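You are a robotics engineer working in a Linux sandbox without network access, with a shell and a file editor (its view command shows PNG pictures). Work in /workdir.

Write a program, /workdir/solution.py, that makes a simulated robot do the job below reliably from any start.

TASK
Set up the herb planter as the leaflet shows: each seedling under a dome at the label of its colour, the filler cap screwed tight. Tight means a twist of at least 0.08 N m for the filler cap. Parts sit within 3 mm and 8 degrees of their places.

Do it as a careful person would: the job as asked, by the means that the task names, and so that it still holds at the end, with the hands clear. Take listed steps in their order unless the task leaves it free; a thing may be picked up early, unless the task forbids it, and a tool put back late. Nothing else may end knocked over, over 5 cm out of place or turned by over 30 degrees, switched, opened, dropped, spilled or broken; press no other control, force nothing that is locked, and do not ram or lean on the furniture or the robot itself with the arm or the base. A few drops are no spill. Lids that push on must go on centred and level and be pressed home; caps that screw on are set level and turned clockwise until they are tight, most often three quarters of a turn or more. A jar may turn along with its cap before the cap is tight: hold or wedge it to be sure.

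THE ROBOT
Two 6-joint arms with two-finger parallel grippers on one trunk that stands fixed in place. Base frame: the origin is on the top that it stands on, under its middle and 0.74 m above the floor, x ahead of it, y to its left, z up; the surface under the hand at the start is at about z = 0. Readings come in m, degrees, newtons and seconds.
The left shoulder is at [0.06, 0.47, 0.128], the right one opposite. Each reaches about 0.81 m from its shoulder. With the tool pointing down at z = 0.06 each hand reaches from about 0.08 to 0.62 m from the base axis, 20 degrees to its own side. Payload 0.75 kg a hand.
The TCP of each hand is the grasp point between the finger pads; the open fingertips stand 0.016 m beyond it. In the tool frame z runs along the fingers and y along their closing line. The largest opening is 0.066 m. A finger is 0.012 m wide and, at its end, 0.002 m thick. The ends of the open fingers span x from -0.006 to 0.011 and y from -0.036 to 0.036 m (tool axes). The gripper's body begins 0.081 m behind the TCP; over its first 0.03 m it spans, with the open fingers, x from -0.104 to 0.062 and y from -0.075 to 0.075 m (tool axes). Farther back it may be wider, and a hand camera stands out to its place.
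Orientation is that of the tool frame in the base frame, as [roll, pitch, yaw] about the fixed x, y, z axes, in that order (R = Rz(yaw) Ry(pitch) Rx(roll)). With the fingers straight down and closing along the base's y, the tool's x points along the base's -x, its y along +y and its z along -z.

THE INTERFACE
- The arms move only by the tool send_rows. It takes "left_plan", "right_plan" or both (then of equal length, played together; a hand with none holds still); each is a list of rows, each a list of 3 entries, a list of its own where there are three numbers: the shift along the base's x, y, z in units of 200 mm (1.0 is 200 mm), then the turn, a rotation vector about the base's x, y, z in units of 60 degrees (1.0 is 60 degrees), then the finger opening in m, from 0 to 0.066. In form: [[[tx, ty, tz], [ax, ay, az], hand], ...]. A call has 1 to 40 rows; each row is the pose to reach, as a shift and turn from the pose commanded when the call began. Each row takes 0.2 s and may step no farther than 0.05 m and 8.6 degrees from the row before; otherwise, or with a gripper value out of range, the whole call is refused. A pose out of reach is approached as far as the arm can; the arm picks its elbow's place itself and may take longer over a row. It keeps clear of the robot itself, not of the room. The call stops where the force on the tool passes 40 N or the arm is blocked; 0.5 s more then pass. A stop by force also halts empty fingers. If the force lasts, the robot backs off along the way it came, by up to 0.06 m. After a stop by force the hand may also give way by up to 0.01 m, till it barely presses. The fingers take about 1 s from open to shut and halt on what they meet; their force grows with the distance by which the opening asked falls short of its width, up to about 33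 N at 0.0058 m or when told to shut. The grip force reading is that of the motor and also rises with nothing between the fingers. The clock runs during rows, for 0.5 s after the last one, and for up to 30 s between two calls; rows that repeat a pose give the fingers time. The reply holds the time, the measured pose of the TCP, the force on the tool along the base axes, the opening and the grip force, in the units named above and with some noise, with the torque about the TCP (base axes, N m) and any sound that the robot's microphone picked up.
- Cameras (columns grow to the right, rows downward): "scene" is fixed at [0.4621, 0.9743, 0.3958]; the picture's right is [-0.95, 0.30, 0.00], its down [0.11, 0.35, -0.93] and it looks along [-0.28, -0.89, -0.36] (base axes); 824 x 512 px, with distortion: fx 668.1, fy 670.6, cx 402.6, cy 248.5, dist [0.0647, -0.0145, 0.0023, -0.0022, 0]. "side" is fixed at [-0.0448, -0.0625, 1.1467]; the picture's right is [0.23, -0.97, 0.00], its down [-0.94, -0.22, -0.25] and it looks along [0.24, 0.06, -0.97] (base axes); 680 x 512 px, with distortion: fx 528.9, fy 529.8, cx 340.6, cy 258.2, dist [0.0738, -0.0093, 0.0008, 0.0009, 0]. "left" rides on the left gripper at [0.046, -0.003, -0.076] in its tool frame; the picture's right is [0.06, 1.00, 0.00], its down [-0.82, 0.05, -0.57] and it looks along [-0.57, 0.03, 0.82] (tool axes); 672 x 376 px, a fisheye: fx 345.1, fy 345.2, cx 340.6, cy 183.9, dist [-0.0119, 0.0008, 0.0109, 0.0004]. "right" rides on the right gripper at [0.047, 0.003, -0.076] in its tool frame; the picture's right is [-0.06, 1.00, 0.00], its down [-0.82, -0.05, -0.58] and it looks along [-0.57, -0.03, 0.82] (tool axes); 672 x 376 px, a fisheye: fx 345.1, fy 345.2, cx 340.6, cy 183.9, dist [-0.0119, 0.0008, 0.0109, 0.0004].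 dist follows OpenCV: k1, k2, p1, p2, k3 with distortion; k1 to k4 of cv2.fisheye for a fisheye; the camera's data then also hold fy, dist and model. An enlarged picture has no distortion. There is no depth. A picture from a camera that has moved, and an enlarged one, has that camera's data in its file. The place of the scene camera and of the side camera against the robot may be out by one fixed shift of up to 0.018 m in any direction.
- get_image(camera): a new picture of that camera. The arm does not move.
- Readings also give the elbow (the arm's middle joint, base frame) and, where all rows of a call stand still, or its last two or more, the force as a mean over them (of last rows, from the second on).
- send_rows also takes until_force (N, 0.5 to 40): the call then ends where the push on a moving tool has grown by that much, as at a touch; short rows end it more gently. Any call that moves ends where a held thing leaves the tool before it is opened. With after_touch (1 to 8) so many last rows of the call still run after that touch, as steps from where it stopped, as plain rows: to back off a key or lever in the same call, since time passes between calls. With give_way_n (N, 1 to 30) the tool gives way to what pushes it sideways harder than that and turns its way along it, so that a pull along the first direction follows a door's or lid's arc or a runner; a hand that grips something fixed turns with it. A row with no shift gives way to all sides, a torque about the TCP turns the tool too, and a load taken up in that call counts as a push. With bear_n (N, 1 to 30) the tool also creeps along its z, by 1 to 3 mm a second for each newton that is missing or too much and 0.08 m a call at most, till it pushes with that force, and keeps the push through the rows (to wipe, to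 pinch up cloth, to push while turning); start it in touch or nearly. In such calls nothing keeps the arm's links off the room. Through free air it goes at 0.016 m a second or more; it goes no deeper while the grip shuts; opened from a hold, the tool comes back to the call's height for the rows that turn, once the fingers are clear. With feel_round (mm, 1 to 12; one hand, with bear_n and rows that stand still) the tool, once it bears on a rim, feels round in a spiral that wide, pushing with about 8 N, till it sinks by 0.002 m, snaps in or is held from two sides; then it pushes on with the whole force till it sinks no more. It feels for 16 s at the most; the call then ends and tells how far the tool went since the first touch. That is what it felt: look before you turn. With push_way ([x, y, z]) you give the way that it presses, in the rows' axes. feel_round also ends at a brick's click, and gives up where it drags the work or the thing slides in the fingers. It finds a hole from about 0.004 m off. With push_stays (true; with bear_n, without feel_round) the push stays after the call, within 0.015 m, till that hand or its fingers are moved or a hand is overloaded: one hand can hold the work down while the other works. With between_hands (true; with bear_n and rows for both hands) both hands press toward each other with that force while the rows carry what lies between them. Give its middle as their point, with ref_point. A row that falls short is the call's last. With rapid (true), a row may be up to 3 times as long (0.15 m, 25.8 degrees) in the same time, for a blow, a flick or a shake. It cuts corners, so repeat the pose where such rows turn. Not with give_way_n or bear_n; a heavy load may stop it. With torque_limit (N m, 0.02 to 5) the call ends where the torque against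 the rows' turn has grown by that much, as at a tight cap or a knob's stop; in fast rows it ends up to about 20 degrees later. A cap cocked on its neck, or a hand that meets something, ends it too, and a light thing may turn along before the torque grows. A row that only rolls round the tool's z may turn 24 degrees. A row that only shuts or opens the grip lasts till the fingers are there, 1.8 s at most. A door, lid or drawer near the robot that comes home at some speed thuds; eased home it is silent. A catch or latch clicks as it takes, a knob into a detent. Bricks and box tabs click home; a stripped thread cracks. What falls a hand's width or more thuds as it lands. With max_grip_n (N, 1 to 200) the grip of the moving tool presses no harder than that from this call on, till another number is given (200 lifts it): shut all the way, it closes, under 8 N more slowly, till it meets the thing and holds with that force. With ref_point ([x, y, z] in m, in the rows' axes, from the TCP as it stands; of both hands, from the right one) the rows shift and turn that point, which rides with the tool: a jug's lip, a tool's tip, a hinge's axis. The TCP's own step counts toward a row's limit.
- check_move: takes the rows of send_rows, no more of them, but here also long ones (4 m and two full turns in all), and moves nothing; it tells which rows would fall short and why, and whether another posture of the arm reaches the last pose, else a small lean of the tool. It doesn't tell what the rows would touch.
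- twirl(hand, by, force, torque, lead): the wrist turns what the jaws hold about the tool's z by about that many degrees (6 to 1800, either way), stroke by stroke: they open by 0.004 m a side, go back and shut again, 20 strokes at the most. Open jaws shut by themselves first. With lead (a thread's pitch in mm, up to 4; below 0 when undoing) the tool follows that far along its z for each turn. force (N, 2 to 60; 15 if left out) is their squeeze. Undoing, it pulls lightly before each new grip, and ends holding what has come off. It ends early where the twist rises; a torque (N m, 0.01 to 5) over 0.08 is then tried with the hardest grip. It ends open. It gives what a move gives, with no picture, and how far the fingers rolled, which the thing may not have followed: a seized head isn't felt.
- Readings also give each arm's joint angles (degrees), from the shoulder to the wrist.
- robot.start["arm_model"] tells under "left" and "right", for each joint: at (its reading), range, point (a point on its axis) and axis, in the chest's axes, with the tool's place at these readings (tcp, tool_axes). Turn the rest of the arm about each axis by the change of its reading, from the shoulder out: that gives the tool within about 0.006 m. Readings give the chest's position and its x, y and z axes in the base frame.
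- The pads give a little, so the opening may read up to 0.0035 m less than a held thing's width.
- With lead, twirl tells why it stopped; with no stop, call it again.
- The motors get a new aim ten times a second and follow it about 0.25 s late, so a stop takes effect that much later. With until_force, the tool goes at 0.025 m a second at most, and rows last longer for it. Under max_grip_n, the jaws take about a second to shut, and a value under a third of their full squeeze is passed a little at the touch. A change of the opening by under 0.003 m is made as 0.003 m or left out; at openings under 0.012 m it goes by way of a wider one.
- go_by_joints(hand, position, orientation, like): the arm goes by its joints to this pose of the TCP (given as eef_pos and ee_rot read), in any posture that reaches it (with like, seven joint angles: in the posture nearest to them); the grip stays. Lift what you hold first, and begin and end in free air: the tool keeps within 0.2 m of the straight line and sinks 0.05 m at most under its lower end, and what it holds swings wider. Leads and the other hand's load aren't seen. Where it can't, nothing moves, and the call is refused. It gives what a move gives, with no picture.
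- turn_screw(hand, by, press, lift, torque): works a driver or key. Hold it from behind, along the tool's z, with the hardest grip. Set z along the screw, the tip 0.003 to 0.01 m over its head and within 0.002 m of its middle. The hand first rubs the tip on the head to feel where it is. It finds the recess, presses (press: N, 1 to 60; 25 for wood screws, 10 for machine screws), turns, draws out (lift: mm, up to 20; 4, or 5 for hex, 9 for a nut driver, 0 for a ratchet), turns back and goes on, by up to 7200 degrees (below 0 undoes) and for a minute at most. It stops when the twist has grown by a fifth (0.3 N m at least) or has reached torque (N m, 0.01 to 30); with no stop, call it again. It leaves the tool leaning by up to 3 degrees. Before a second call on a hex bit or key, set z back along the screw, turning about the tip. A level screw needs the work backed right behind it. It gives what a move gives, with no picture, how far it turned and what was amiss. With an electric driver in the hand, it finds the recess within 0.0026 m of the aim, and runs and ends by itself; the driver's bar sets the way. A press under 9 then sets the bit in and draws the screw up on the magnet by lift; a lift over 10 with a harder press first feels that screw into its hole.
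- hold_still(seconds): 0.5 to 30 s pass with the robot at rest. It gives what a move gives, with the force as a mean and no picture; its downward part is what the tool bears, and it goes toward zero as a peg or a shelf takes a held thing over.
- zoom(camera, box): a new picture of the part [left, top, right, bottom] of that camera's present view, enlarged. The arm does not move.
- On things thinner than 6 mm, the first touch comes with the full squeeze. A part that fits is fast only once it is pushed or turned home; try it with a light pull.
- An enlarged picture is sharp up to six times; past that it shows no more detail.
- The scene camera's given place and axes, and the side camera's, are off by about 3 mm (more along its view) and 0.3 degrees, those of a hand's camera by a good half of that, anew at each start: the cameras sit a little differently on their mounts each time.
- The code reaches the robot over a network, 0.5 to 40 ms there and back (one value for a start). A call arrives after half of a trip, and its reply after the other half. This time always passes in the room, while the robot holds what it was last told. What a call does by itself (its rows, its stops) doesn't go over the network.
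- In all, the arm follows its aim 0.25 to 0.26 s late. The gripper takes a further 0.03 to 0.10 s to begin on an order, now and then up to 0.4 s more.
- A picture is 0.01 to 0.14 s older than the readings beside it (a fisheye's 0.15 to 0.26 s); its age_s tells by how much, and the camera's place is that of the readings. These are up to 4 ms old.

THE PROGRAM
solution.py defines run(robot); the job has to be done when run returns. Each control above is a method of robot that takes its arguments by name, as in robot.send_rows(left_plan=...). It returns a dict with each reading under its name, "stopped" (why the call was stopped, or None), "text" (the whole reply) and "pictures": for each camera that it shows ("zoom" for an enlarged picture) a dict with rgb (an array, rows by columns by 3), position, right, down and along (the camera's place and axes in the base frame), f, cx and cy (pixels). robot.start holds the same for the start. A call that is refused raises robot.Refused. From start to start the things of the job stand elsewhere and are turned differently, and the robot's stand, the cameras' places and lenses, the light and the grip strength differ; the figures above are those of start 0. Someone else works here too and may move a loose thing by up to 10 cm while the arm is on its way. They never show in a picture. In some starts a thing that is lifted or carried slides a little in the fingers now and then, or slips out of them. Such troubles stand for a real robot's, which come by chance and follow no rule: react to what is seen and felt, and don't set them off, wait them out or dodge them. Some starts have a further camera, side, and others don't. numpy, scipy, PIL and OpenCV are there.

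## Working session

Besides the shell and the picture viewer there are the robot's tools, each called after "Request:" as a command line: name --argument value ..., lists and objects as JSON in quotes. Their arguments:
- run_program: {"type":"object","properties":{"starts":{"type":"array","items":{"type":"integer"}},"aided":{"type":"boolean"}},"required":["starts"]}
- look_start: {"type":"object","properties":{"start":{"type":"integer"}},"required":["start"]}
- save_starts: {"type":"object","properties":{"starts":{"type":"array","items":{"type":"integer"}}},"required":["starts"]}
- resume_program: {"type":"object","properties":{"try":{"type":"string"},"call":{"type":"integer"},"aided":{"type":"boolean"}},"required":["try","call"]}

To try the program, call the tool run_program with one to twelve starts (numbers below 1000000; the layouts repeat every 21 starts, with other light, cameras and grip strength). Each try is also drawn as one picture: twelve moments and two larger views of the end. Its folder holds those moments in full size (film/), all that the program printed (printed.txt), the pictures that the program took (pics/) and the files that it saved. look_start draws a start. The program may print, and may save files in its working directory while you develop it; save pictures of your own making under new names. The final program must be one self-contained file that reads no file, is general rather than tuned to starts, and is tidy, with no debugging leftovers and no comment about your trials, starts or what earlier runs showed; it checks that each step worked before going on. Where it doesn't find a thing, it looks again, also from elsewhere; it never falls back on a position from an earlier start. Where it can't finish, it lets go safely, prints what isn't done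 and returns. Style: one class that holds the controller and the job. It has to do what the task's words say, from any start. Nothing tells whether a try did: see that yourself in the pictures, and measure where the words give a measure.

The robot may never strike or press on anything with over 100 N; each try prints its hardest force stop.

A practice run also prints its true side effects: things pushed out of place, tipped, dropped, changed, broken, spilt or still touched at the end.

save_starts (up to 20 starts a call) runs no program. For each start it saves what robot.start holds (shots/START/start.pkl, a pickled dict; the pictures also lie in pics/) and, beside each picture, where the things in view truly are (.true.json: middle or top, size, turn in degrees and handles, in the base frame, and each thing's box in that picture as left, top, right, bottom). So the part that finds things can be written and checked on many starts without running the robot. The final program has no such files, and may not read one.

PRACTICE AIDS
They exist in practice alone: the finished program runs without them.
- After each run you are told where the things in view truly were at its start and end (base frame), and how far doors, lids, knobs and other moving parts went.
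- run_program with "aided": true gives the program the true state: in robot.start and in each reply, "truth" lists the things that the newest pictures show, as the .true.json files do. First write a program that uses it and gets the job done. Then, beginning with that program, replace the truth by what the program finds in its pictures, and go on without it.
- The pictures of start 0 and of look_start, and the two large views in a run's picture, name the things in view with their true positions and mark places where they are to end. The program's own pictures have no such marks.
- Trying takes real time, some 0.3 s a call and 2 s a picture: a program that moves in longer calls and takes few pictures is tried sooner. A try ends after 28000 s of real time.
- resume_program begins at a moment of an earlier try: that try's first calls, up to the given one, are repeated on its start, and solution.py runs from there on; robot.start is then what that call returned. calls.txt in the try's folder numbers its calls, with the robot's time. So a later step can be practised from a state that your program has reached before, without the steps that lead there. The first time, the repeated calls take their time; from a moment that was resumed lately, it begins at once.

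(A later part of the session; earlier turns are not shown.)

View /workdir/tmp/a.png

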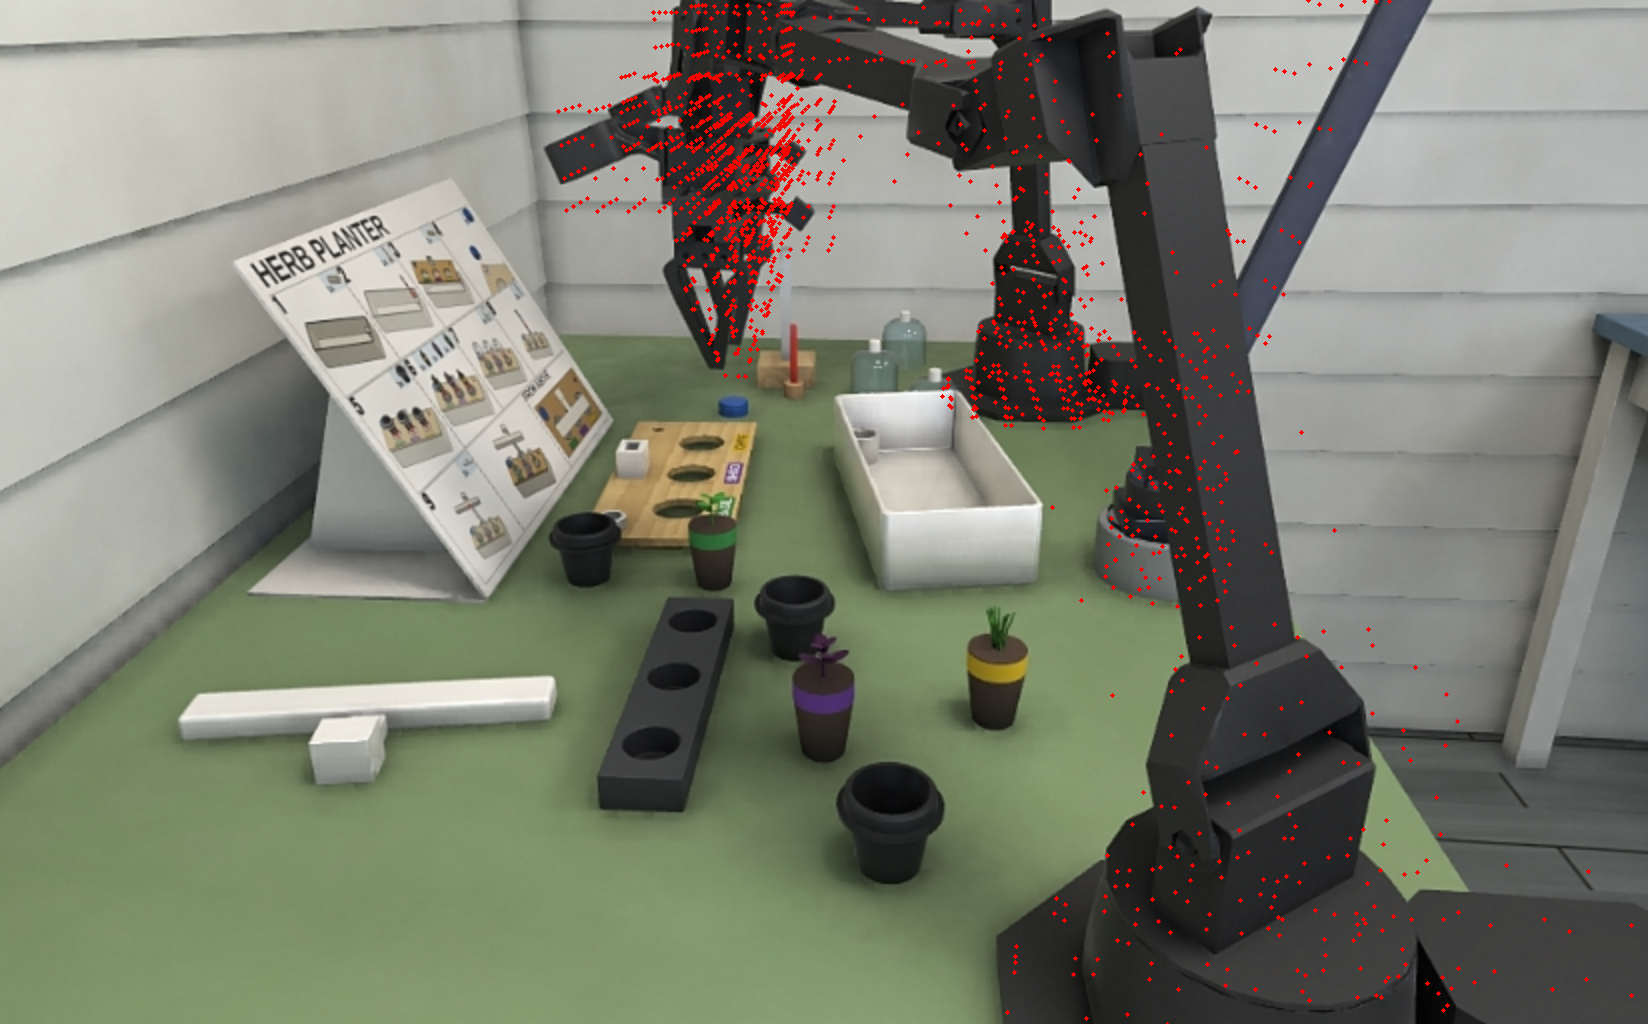

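```bash
cd /workdir && ls -la . src exp && cat src/a_geom.py src/b_parts.py
```

```text
.:
total 56
drwxr-xr-x 10 agent agent 4096 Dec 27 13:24 .
drwxr-xr-x 22 root  root  4096 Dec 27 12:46 ..
drwx------  3 agent agent 4096 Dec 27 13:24 .config
drwxr-xr-x  2 agent agent 4096 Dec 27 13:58 exp
-rw-r--r--  1 agent agent  637 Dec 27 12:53 mont.py
drwxr-xr-x  2 agent agent 4096 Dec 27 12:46 pics
drwxr-xr-x 11 agent agent 4096 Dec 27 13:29 runs
drwxr-xr-x 22 agent agent 4096 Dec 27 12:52 shots
-rw-r--r--  1 agent agent 6376 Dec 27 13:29 solution.py
drwxr-xr-x  2 agent agent 4096 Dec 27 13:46 src
drwxr-xr-x  3 agent agent 4096 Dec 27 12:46 start0
drwxr-xr-x  2 agent agent 4096 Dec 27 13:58 tmp

exp:
total 84
drwxr-xr-x  2 agent agent  4096 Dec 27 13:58 .
drwxr-xr-x 10 agent agent  4096 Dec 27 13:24 ..
-rw-r--r--  1 agent agent   663 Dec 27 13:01 an1.py
-rw-r--r--  1 agent agent  1502 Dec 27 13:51 armerr.py
-rw-r--r--  1 agent agent  2612 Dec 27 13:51 armerr2.py
-rw-r--r--  1 agent agent 12487 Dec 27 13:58 b_parts_V.py
-rw-r--r--  1 agent agent  2677 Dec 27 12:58 base.py
-rw-r--r--  1 agent agent  7411 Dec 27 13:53 bundle.py
-rw-r--r--  1 agent agent   992 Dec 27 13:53 bundle2.py
-rw-r--r--  1 agent agent  1434 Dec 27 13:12 cal1.py
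-rw-r--r--  1 agent agent  2350 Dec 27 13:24 cal2.py
-rw-r--r--  1 agent agent   735 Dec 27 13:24 cal3.py
-rw-r--r--  1 agent agent  1249 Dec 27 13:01 kin.py
-rw-r--r--  1 agent agent  2459 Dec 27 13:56 par.json
-rw-r--r--  1 agent agent  2024 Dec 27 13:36 parts1.py
-rw-r--r--  1 agent agent  1136 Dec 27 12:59 rect.py
-rw-r--r--  1 agent agent  1395 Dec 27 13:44 vtest.py

src:
total 48
drwxr-xr-x  2 agent agent  4096 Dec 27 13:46 .
drwxr-xr-x 10 agent agent  4096 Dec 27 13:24 ..
-rw-r--r--  1 agent agent  4034 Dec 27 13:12 a_geom.py
-rw-r--r--  1 agent agent 13137 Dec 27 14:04 b_parts.py
-rw-r--r--  1 agent agent 12177 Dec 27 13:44 c_vision.py
-rw-r--r--  1 agent agent  5042 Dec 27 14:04 d_arm.py
"""Sets up the herb planter, guided by the two hand cameras."""
import cv2
import numpy as np
from scipy.spatial import ConvexHull
from scipy.spatial.transform import Rotation

MM = 1e-3
DEG = np.pi / 180
UP = np.array([0.0, 0.0, 1.0])


# ------------------------------------------------------------------ geometry

def unit(v):
    v = np.asarray(v, float)
    return v / (np.linalg.norm(v, axis=-1, keepdims=True) + 1e-12)


def skew(w):
    return np.array([[0, -w[2], w[1]], [w[2], 0, -w[0]], [-w[1], w[0], 0]], float)


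def rot(w):
    """Rotation matrix of a rotation vector."""
    angle = np.sqrt(w[0] ** 2 + w[1] ** 2 + w[2] ** 2)
    if angle < 1e-12:
        return np.eye(3)
    k = skew(w) / angle
    return np.eye(3) + np.sin(angle) * k + (1 - np.cos(angle)) * k @ k


def rotvec(R):
    return Rotation.from_matrix(R).as_rotvec()


def frame(p=(0, 0, 0), R=None, yaw=0.0):
    T = np.eye(4)
    T[:3, :3] = rot(UP * yaw) if R is None else R
    T[:3, 3] = p
    return T


def inv(T):
    return frame(-T[:3, :3].T @ T[:3, 3], T[:3, :3].T)


def apply(T, points):
    return np.asarray(points, float) @ T[:3, :3].T + T[:3, 3]


def step(d):
    """Frame of a small motion (shift, rotation vector)."""
    return frame(d[:3], rot(d[3:]))


def motion(A, B):
    """The small motion, in A's axes, that takes frame A to frame B."""
    D = inv(A) @ B
    return np.r_[D[:3, 3], rotvec(D[:3, :3])]


def adjoint(T):
    """Maps a small motion of frame T from its own axes to those of its parent."""
    R = T[:3, :3]
    return np.block([[R, skew(T[:3, 3]) @ R], [np.zeros((3, 3)), R]])


def moved(T, shift):
    return frame(T[:3, 3] + shift, T[:3, :3])


def heading(T):
    return np.arctan2(T[1, 0], T[0, 0])


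def tilt(T):
    return np.arccos(np.clip(T[2, 2], -1, 1))


def wrap(angle, period=2 * np.pi):
    return (angle + period / 2) % period - period / 2


def tool_axes(yaw, lean=0.0):
    """Fingers down, the camera looking along yaw, the fingertips leaning that way by lean."""
    return rot(UP * yaw) @ rot([0, -lean, 0]) @ np.diag([-1.0, 1.0, -1.0])


def spread(shift, turn):
    """Covariance of a pose from its standard deviations in mm and degrees."""
    return np.diag(np.r_[np.broadcast_to(shift, 3) * MM, np.broadcast_to(turn, 3) * DEG] ** 2)


# ------------------------------------------------------------------ cameras

def project(lens, points):
    """Pixels of points given in the camera's axes."""
    x, y, z = points[..., 0], points[..., 1], points[..., 2]
    if lens.get("model") == "fisheye":
        r = np.hypot(x, y) + 1e-12
        a = np.arctan2(r, z)
        k, a2 = lens["dist"], np.minimum(a, 1.3) ** 2
        s = a * (1 + a2 * (k[0] + a2 * (k[1] + a2 * (k[2] + a2 * k[3])))) / r
        x, y = x * s, y * s
    else:
        z = np.maximum(z, 1e-3)
        x, y = x / z, y / z
        if lens.get("model") == "radial":
            k1, k2, p1, p2, k3 = lens["dist"]
            r2 = np.minimum(x * x + y * y, 1.0)
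            s = 1 + r2 * (k1 + r2 * (k2 + r2 * k3))
            x, y = (x * s + 2 * p1 * x * y + p2 * (r2 + 2 * x * x),
                    y * s + 2 * p2 * x * y + p1 * (r2 + 2 * y * y))
    return np.stack([lens["f"] * x + lens["cx"], lens.get("fy", lens["f"]) * y + lens["cy"]], -1)


def rays(lens, pixels):
    """Unit directions, in the camera's axes, of pixels."""
    pixels = np.asarray(pixels, float)
    scale = np.array([lens["f"], lens.get("fy", lens["f"])])
    xy = (pixels - [lens["cx"], lens["cy"]]) / scale
    for _ in range(5):
        r = np.linalg.norm(xy, axis=-1, keepdims=True) + 1e-12
        if lens.get("model") == "fisheye":
            d = np.concatenate([xy / r * np.sin(r), np.cos(r)], -1)
        else:
            d = unit(np.concatenate([xy, np.ones_like(r)], -1))
        xy = xy + (pixels - project(lens, d)) / scale
    return d


def camera_frame(picture):
    axes = np.array([picture["right"], picture["down"], picture["along"]], float).T
    return frame(picture["position"], Rotation.from_matrix(axes).as_matrix())


# ------------------------------------------------------------------ the parts' shapes (mm)

# Colour as log red/green and log blue/green (mean, mean, spread, spread), then its range of brightness.
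COLOURS = {
    "none": (9, 9, 1, 1, 0, 0),
    "mirror": (0, 0, 9, 9, 0, 255),
    "table": (-0.13, -0.38, 0.06, 0.11, 20, 255),
    "white": (0.04, -0.12, 0.07, 0.11, 70, 255),
    "wood": (0.24, -0.62, 0.11, 0.2, 30, 255),
    "black": (0.0, -0.06, 0.07, 0.11, 0, 105),
    "blue": (-0.8, 0.55, 0.55, 0.3, 20, 255),
    "red": (1.25, -0.2, 0.5, 0.35, 25, 255),
    "cork": (0.35, -0.45, 0.16, 0.2, 40, 255),
    "soil": (0.33, -0.25, 0.16, 0.18, 12, 135),
    "green": (-0.85, -0.7, 0.36, 0.35, 22, 255),
    "purple": (0.42, 0.5, 0.28, 0.33, 18, 255),
    "yellow": (0.22, -1.6, 0.16, 0.55, 30, 255),
    "glass": (-0.15, -0.2, 0.08, 0.08, 35, 255),
}
COLOUR_ID = {name: k for k, name in enumerate(COLOURS)}
HERBS = ("green", "purple", "yellow")
HOLES = ((-85, -12), (0, -12), (85, -12))
STEM_HOLE, NECK, SOCKET = (124, 39), (-126, 41), (0, 44)


def solid(points, colour, hides_own=True):
    """A convex piece, as planes; it hides what lies behind it and is an obstacle."""
    points = np.asarray(points, float) * MM
    planes = np.unique(ConvexHull(points).equations.round(6), axis=0)
    middle = (points.min(0) + points.max(0)) / 2
    return dict(planes=planes, colour=colour, hides_own=hides_own, middle=middle, points=points,
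                radius=np.linalg.norm(points - middle, axis=1).max())


def block(x, y, z, colour, hides_own=True):
    return solid([(a, b, c) for a in x for b in y for c in z], colour, hides_own)


def drum(profile, colour, at=(0, 0), hides_own=True):
    turn = np.arange(16) * np.pi / 8
    return solid([(at[0] + r * np.cos(a), at[1] + r * np.sin(a), z) for r, z in profile for a in turn],
                 colour, hides_own)


def edge(points, tangent, face_a, face_b, spacing, rounding=0.0, crease=False):
    """Samples of an edge between two faces, each given as (normal, colour, width). The tangent runs with
    face a on its left. A crease shows by shading alone, face a being the brighter."""
    n = len(points)
    return dict(P=np.asarray(points, float) * MM, D=np.broadcast_to(unit(tangent), (n, 3)),
                A=np.broadcast_to(unit(face_a[0]), (n, 3)), B=np.broadcast_to(unit(face_b[0]), (n, 3)),
                a=np.full(n, COLOUR_ID[face_a[1]]), b=np.full(n, COLOUR_ID[face_b[1]]),
                width_a=np.full(n, face_a[2] * MM), width_b=np.full(n, face_b[2] * MM),
                spacing=np.full(n, spacing * MM), rounding=np.full(n, rounding * MM), crease=np.full(n, crease))


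def line(start, end, face_a, face_b, spacing=1.5, rounding=0.0, crease=False):
    start, end = np.array(start, float), np.array(end, float)
    length, tangent, trim = np.linalg.norm(end - start), unit(end - start), 1.0 + rounding
    along = np.linspace(trim, length - trim, max(2, int((length - 2 * trim) / spacing + 1.37)))
    return edge(start + along[:, None] * tangent, tangent, face_a, face_b, spacing, rounding, crease)


def sides(x, y):
    """Start, end and outward normal of a rectangle's sides, anticlockwise."""
    corners = np.array([(x[0], y[0], 0), (x[1], y[0], 0), (x[1], y[1], 0), (x[0], y[1], 0)], float)
    return [(p, q, unit(np.cross(q - p, UP))) for p, q in zip(corners, np.roll(corners, -1, 0))]


def box_edges(x, y, z, colour, crease=False, **options):
    edges, height = [], z[1] - z[0]
    for p, q, out in sides(x, y):
        top, bottom = UP * z[1], UP * z[0]
        edges += [line(p + top, q + top, (UP, colour, 50), (out, colour, height), crease=crease, **options),
                  line(p + bottom, q + bottom, (out, colour, height), (-UP, colour, 50), **options),
                  line(p + bottom, p + top, (np.cross(out, UP), colour, 50), (out, colour, 50), **options)]
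    return edges


def mouth_edges(x, y, z, colour, **options):
    """The edges of a rectangular opening in a top face."""
    return [line(q + UP * z, p + UP * z, (UP, colour, 50), (-out, colour, 50), crease=True, **options)
            for p, q, out in sides(x, y)]


def lathe(profile, at=(0, 0), spacing=1.5, skip=(), creases=()):
    """Edges and flanks of a turned shape. Its profile (r, z, colour of the stretch that follows, and any
    rounding) runs up the outside and down the inside; skip and creases are indices of its points."""
    at = np.array([at[0], at[1], 0.0])
    stretch = [np.subtract(q[:2], p[:2]) for p, q in zip(profile, profile[1:])]
    edges, flanks = [], []
    for k, (r, z, colour, *rounding) in enumerate(profile[:-1]):
        r1, z1 = profile[k + 1][:2]
        if z1 > z + 1 and colour != "none":
            flanks.append(dict(at=at * MM, ends=np.array([[r, z], [r1, z1]]) * MM, colour=COLOUR_ID[colour],
                               spacing=spacing * MM))
        if k == 0 or k in skip:
            continue
        turn = np.linspace(0, 2 * np.pi, int(2 * np.pi * r / spacing), endpoint=False)
        out = np.stack([np.cos(turn), np.sin(turn), 0 * turn], 1)
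        after, before = [(out * stretch[j][1] - UP * stretch[j][0], profile[j][2], np.linalg.norm(stretch[j]))
                         for j in (k, k - 1)]
        way, faces = (1, (after, before)) if stretch[k][1] > -1 else (-1, (before, after))
        edges.append(edge(at + out * r + UP * z, way * np.cross(UP, out), *faces, spacing, sum(rounding), k in creases))
    return edges, flanks


def skin(piece, spacing):
    """Points all over a solid's surface."""
    low, high = piece["points"].min(0), piece["points"].max(0)
    axes = [np.linspace(a, b, int((b - a) / (spacing * MM) + 1.9)) for a, b in zip(low, high)]
    grid = np.stack(np.meshgrid(*axes), -1).reshape(-1, 3)
    heights = grid @ piece["planes"][:, :3].T + piece["planes"][:, 3]
    height, face = heights.max(1), heights.argmax(1)
    points = (grid - piece["planes"][face, :3] * height[:, None])[np.abs(height) < 0.5 * spacing * MM]
    inside = (points @ piece["planes"][:, :3].T + piece["planes"][:, 3]).max(1) < 0.3 * MM
    return np.vstack([piece["points"], points[inside]])


def shape(solids, edges=(), turned=(), spacing=14):
    edges = list(edges) + [e for ring, _ in turned for e in ring]
    points = np.vstack([skin(piece, spacing) for piece in solids])
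    points = points[np.unique((points / (0.25 * spacing * MM)).round(), axis=0, return_index=True)[1]]
    low, high = points.min(0), points.max(0)
    return dict(solids=solids, flanks=[f for _, flanks in turned for f in flanks], points=points, low=low, high=high,
                middle=(low + high) / 2, radius=np.linalg.norm(points - (low + high) / 2, axis=1).max(),
                edges={key: np.concatenate([e[key] for e in edges]) for key in edges[0]} if edges else None)


def tank_shape():
    solids = [block((-150, 150), y, (0, 70), "white") for y in ((-65, -61), (61, 65))]
    solids += [block(x, (-65, 65), (0, 70), "white") for x in ((-150, -146), (146, 150))]
    solids.append(block((-150, 150), (-65, 65), (0, 4), "white"))
    edges = []
    for p, q, out in sides((-150, 150), (-65, 65)):
        p, q = p + unit(q - p) * 7, q - unit(q - p) * 7
        edges += [line(p + 70 * UP, q + 70 * UP, (UP, "white", 50), (out, "white", 70), 3.0, 2.0),
                  line(p, q, (out, "mirror", 70), (-UP, "mirror", 50), 3.0, 4.4)]
    return shape(solids, edges, spacing=30)


def sleeve_shape():
    profile = [(16, 4, "none"), (16, 34, "mirror"), (12.8, 34, "mirror"), (12.8, 4, "none")]
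    return shape([drum([(16, 4), (16, 34)], "white")], [], [lathe(profile, spacing=1.0, skip=(1,), creases=(2,))])


def deck_shape(labels=()):
    board, socket = ((-150, 150), (-65, 65), (6.4, 14)), ((-17, 17), (31, 57), (14, 42))
    solids = [block(*board, "wood", hides_own=False), block(*socket, "white"),
              drum([(12.4, 14), (12.4, 24)], "white", NECK)]
    edges = box_edges(*board, "wood", crease=True, spacing=2.5, rounding=0.8) + box_edges(*socket, "white", rounding=0.9)
    edges += mouth_edges((-10.2, 10.2), (37.8, 50.2), 40.5, "white")
    for (x, _), herb in zip(HOLES, labels):
        edges += [line(p + 14.2 * UP, q + 14.2 * UP, (UP, herb, 15), (UP, "wood", 15), spacing=2.0)
                  for p, q, _ in sides((x - 26, x + 26), (-61, -46))]
    turned = [lathe([(40, 14, "wood"), (23.4, 14, "wood", 1.0), (23.4, 6.4, "wood"), (40, 6.4, "none")], at, 2.0)
              for at in HOLES]
    turned.append(lathe([(20, 14, "wood"), (5.5, 14, "wood", 1.0), (5.5, 6, "none")], STEM_HOLE, 1.0, creases=(1,)))
    turned.append(lathe([(12.4, 14, "white"), (12.4, 24.2, "white", 1.2), (8.7, 24.2, "white"), (8.7, 14, "none")],
                        NECK, 1.0, creases=(2,)))
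    return shape(solids, edges, turned)


def float_shape():
    profile = [(0, 0, "cork"), (11.8, 0, "cork", 1.0), (11.8, 18, "cork", 0.8), (3.9, 18, "red"), (3.9, 84.5, "red"),
               (2, 89, "red"), (0, 89, "none")]
    return shape([drum([(12, 0), (12, 18)], "cork"), drum([(4, 18), (4, 84.5), (2, 89)], "red")], [],
                 [lathe(profile, spacing=1.0, skip=(4,))])


def cap_shape():
    profile = [(0, 0, "blue"), (16.6, 0, "blue"), (16.6, 16, "blue", 1.6), (0, 16, "none")]
    return shape([drum([(16.8, 0), (16.8, 16)], "blue")], [], [lathe(profile, spacing=1.0)])


def cup_shape():
    profile = [(0, 0), (17.5, 0), (23, 36), (28.9, 36), (28.9, 39), (25.7, 39), (25.7, 45.5), (23.7, 48), (21, 48), (21, 30)]
    solids = [drum(profile[a:b], "black") for a, b in ((1, 3), (3, 5), (5, 8))]
    return shape(solids, [], [lathe([(r, z, "black") for r, z in profile], skip=(6,), creases=(8,))])


def seedling_shape(herb):
    solids = [drum([(13.4, 0), (19.1, 39.7), (19.1, 53)], "soil"), drum([(4, 53), (15, 64), (15, 73), (6, 79)], "none")]
    profile = [(0, 0, "soil"), (13.4, 0, "soil"), (19.1, 39.7, herb), (19.1, 53, "soil"), (0, 53, "none")]
    return shape(solids, [], [lathe(profile, spacing=1.0)])


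def dome_shape():
    glass = [(28.7, 0), (28.7, 40.5), (26.5, 49), (20, 55), (7, 56.5)]
    knob = [(0, 56.5, "white"), (7, 56.5, "white"), (7, 69, "white", 1.7), (0, 69, "none")]
    return shape([drum(glass, "glass", hides_own=False), drum([(7, 56.5), (7, 69)], "white")], [],
                 [lathe([(r, z, "mirror") for r, z in [(0, 0)] + glass]), lathe(knob, spacing=0.8)])


def post_shape():
    x, y = (-10, 10), (-6, 6)
    return shape([block(x, y, (0, 160), "mirror")], box_edges(x, y, (1.5, 158.5), "mirror"))


def hood_shape():
    boxes = [(((-17, 17), (-13, 13), (0, 30)), 1.1), (((-12, 12), (-40, -13), (0.4, 13.7)), 1.7),
             (((-115, 115), (-72, -40), (0.4, 18)), 3.9)]
    return shape([block(*size, "white") for size, _ in boxes],
                 [e for size, rounding in boxes for e in box_edges(*size, "white", rounding=rounding)])


def holder_shape(size, colour):
    return shape([block(*size, colour)], box_edges(*size, colour, spacing=2.0, rounding=1.2))


def leaflet_shape():
    corners = np.array([(-212, 0, 0), (212, 0, 0), (212, 170, 243), (-212, 170, 243)], float)
    front = np.cross(corners[1] - corners[0], corners[3] - corners[0])
    edges = [line(p, q, (front, "white", 50), (-front + np.cross(q - p, front) / 400, "white", 1), 4.0)
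             for p, q in zip(corners[[3, 0, 1]], corners[:3])]
    return shape([solid([*corners, (-212, 170, 0), (212, 170, 0)], "white")], edges, spacing=40)


def finger_shape(side):
    """One finger, its inner tip edge in the plane y = 0 of the tool."""
    sections = (((-4, 10), (0, 2), 16), ((-8, 13.5), (1, 6), 4), ((-12, 17), (2, 11), -9), ((-20, 24), (4, 22), -34),
                ((-22, 32), (5, 33), -50), ((-22, 32), (6, 33), -80))
    hull = [(x, side * y, z) for xs, ys, z in sections for x in xs for y in ys]
    return shape([solid(hull, "black", hides_own=False)], spacing=16)


SHAPES = {"tank": tank_shape(), "sleeve": sleeve_shape(), "deck": deck_shape(), "float": float_shape(),
          "cap": cap_shape(), "cup": cup_shape(), "dome": dome_shape(), "post": post_shape(), "hood": hood_shape(),
          "stand": holder_shape(((-35, 35), (-35, 35), (0, 28)), "wood"),
          "tray": holder_shape(((-110, 110), (-25, 25), (0, 24)), "black"),
          "leaflet": leaflet_shape(), **{herb: seedling_shape(herb) for herb in HERBS}}
FINGERS = [finger_shape(1), finger_shape(-1)]
PALM = shape([block((-24, 32), (-75, 75), (-112, -81), "black"), block((32, 65), (-23, 23), (-150, -66), "black"),
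              block((-104, -24), (-26, 26), (-150, -90), "black"), block((-38, 38), (-38, 38), (-225, -112), "black")],
             spacing=22)
LINK = shape([block((-20, 320), (-40, 40), (-35, 35), "black")], spacing=45)
ARM_BASE = shape([drum([(108, 0), (108, 10)], "black"), drum([(70, 10), (70, 80)], "black"),
                  drum([(50, 80), (50, 190)], "black"), block((-190, -50), (-50, 50), (0, 70), "black")], spacing=40)
MAST = shape([drum([(48, 0), (48, 45)], "black"), drum([(36, 45), (36, 95)], "black"),
              solid([(x + dx, y, z) for x, z in ((0, 90), (-110, 700)) for dx in (-22, 22) for y in (-22, 22)], "black")],
             spacing=40)
```

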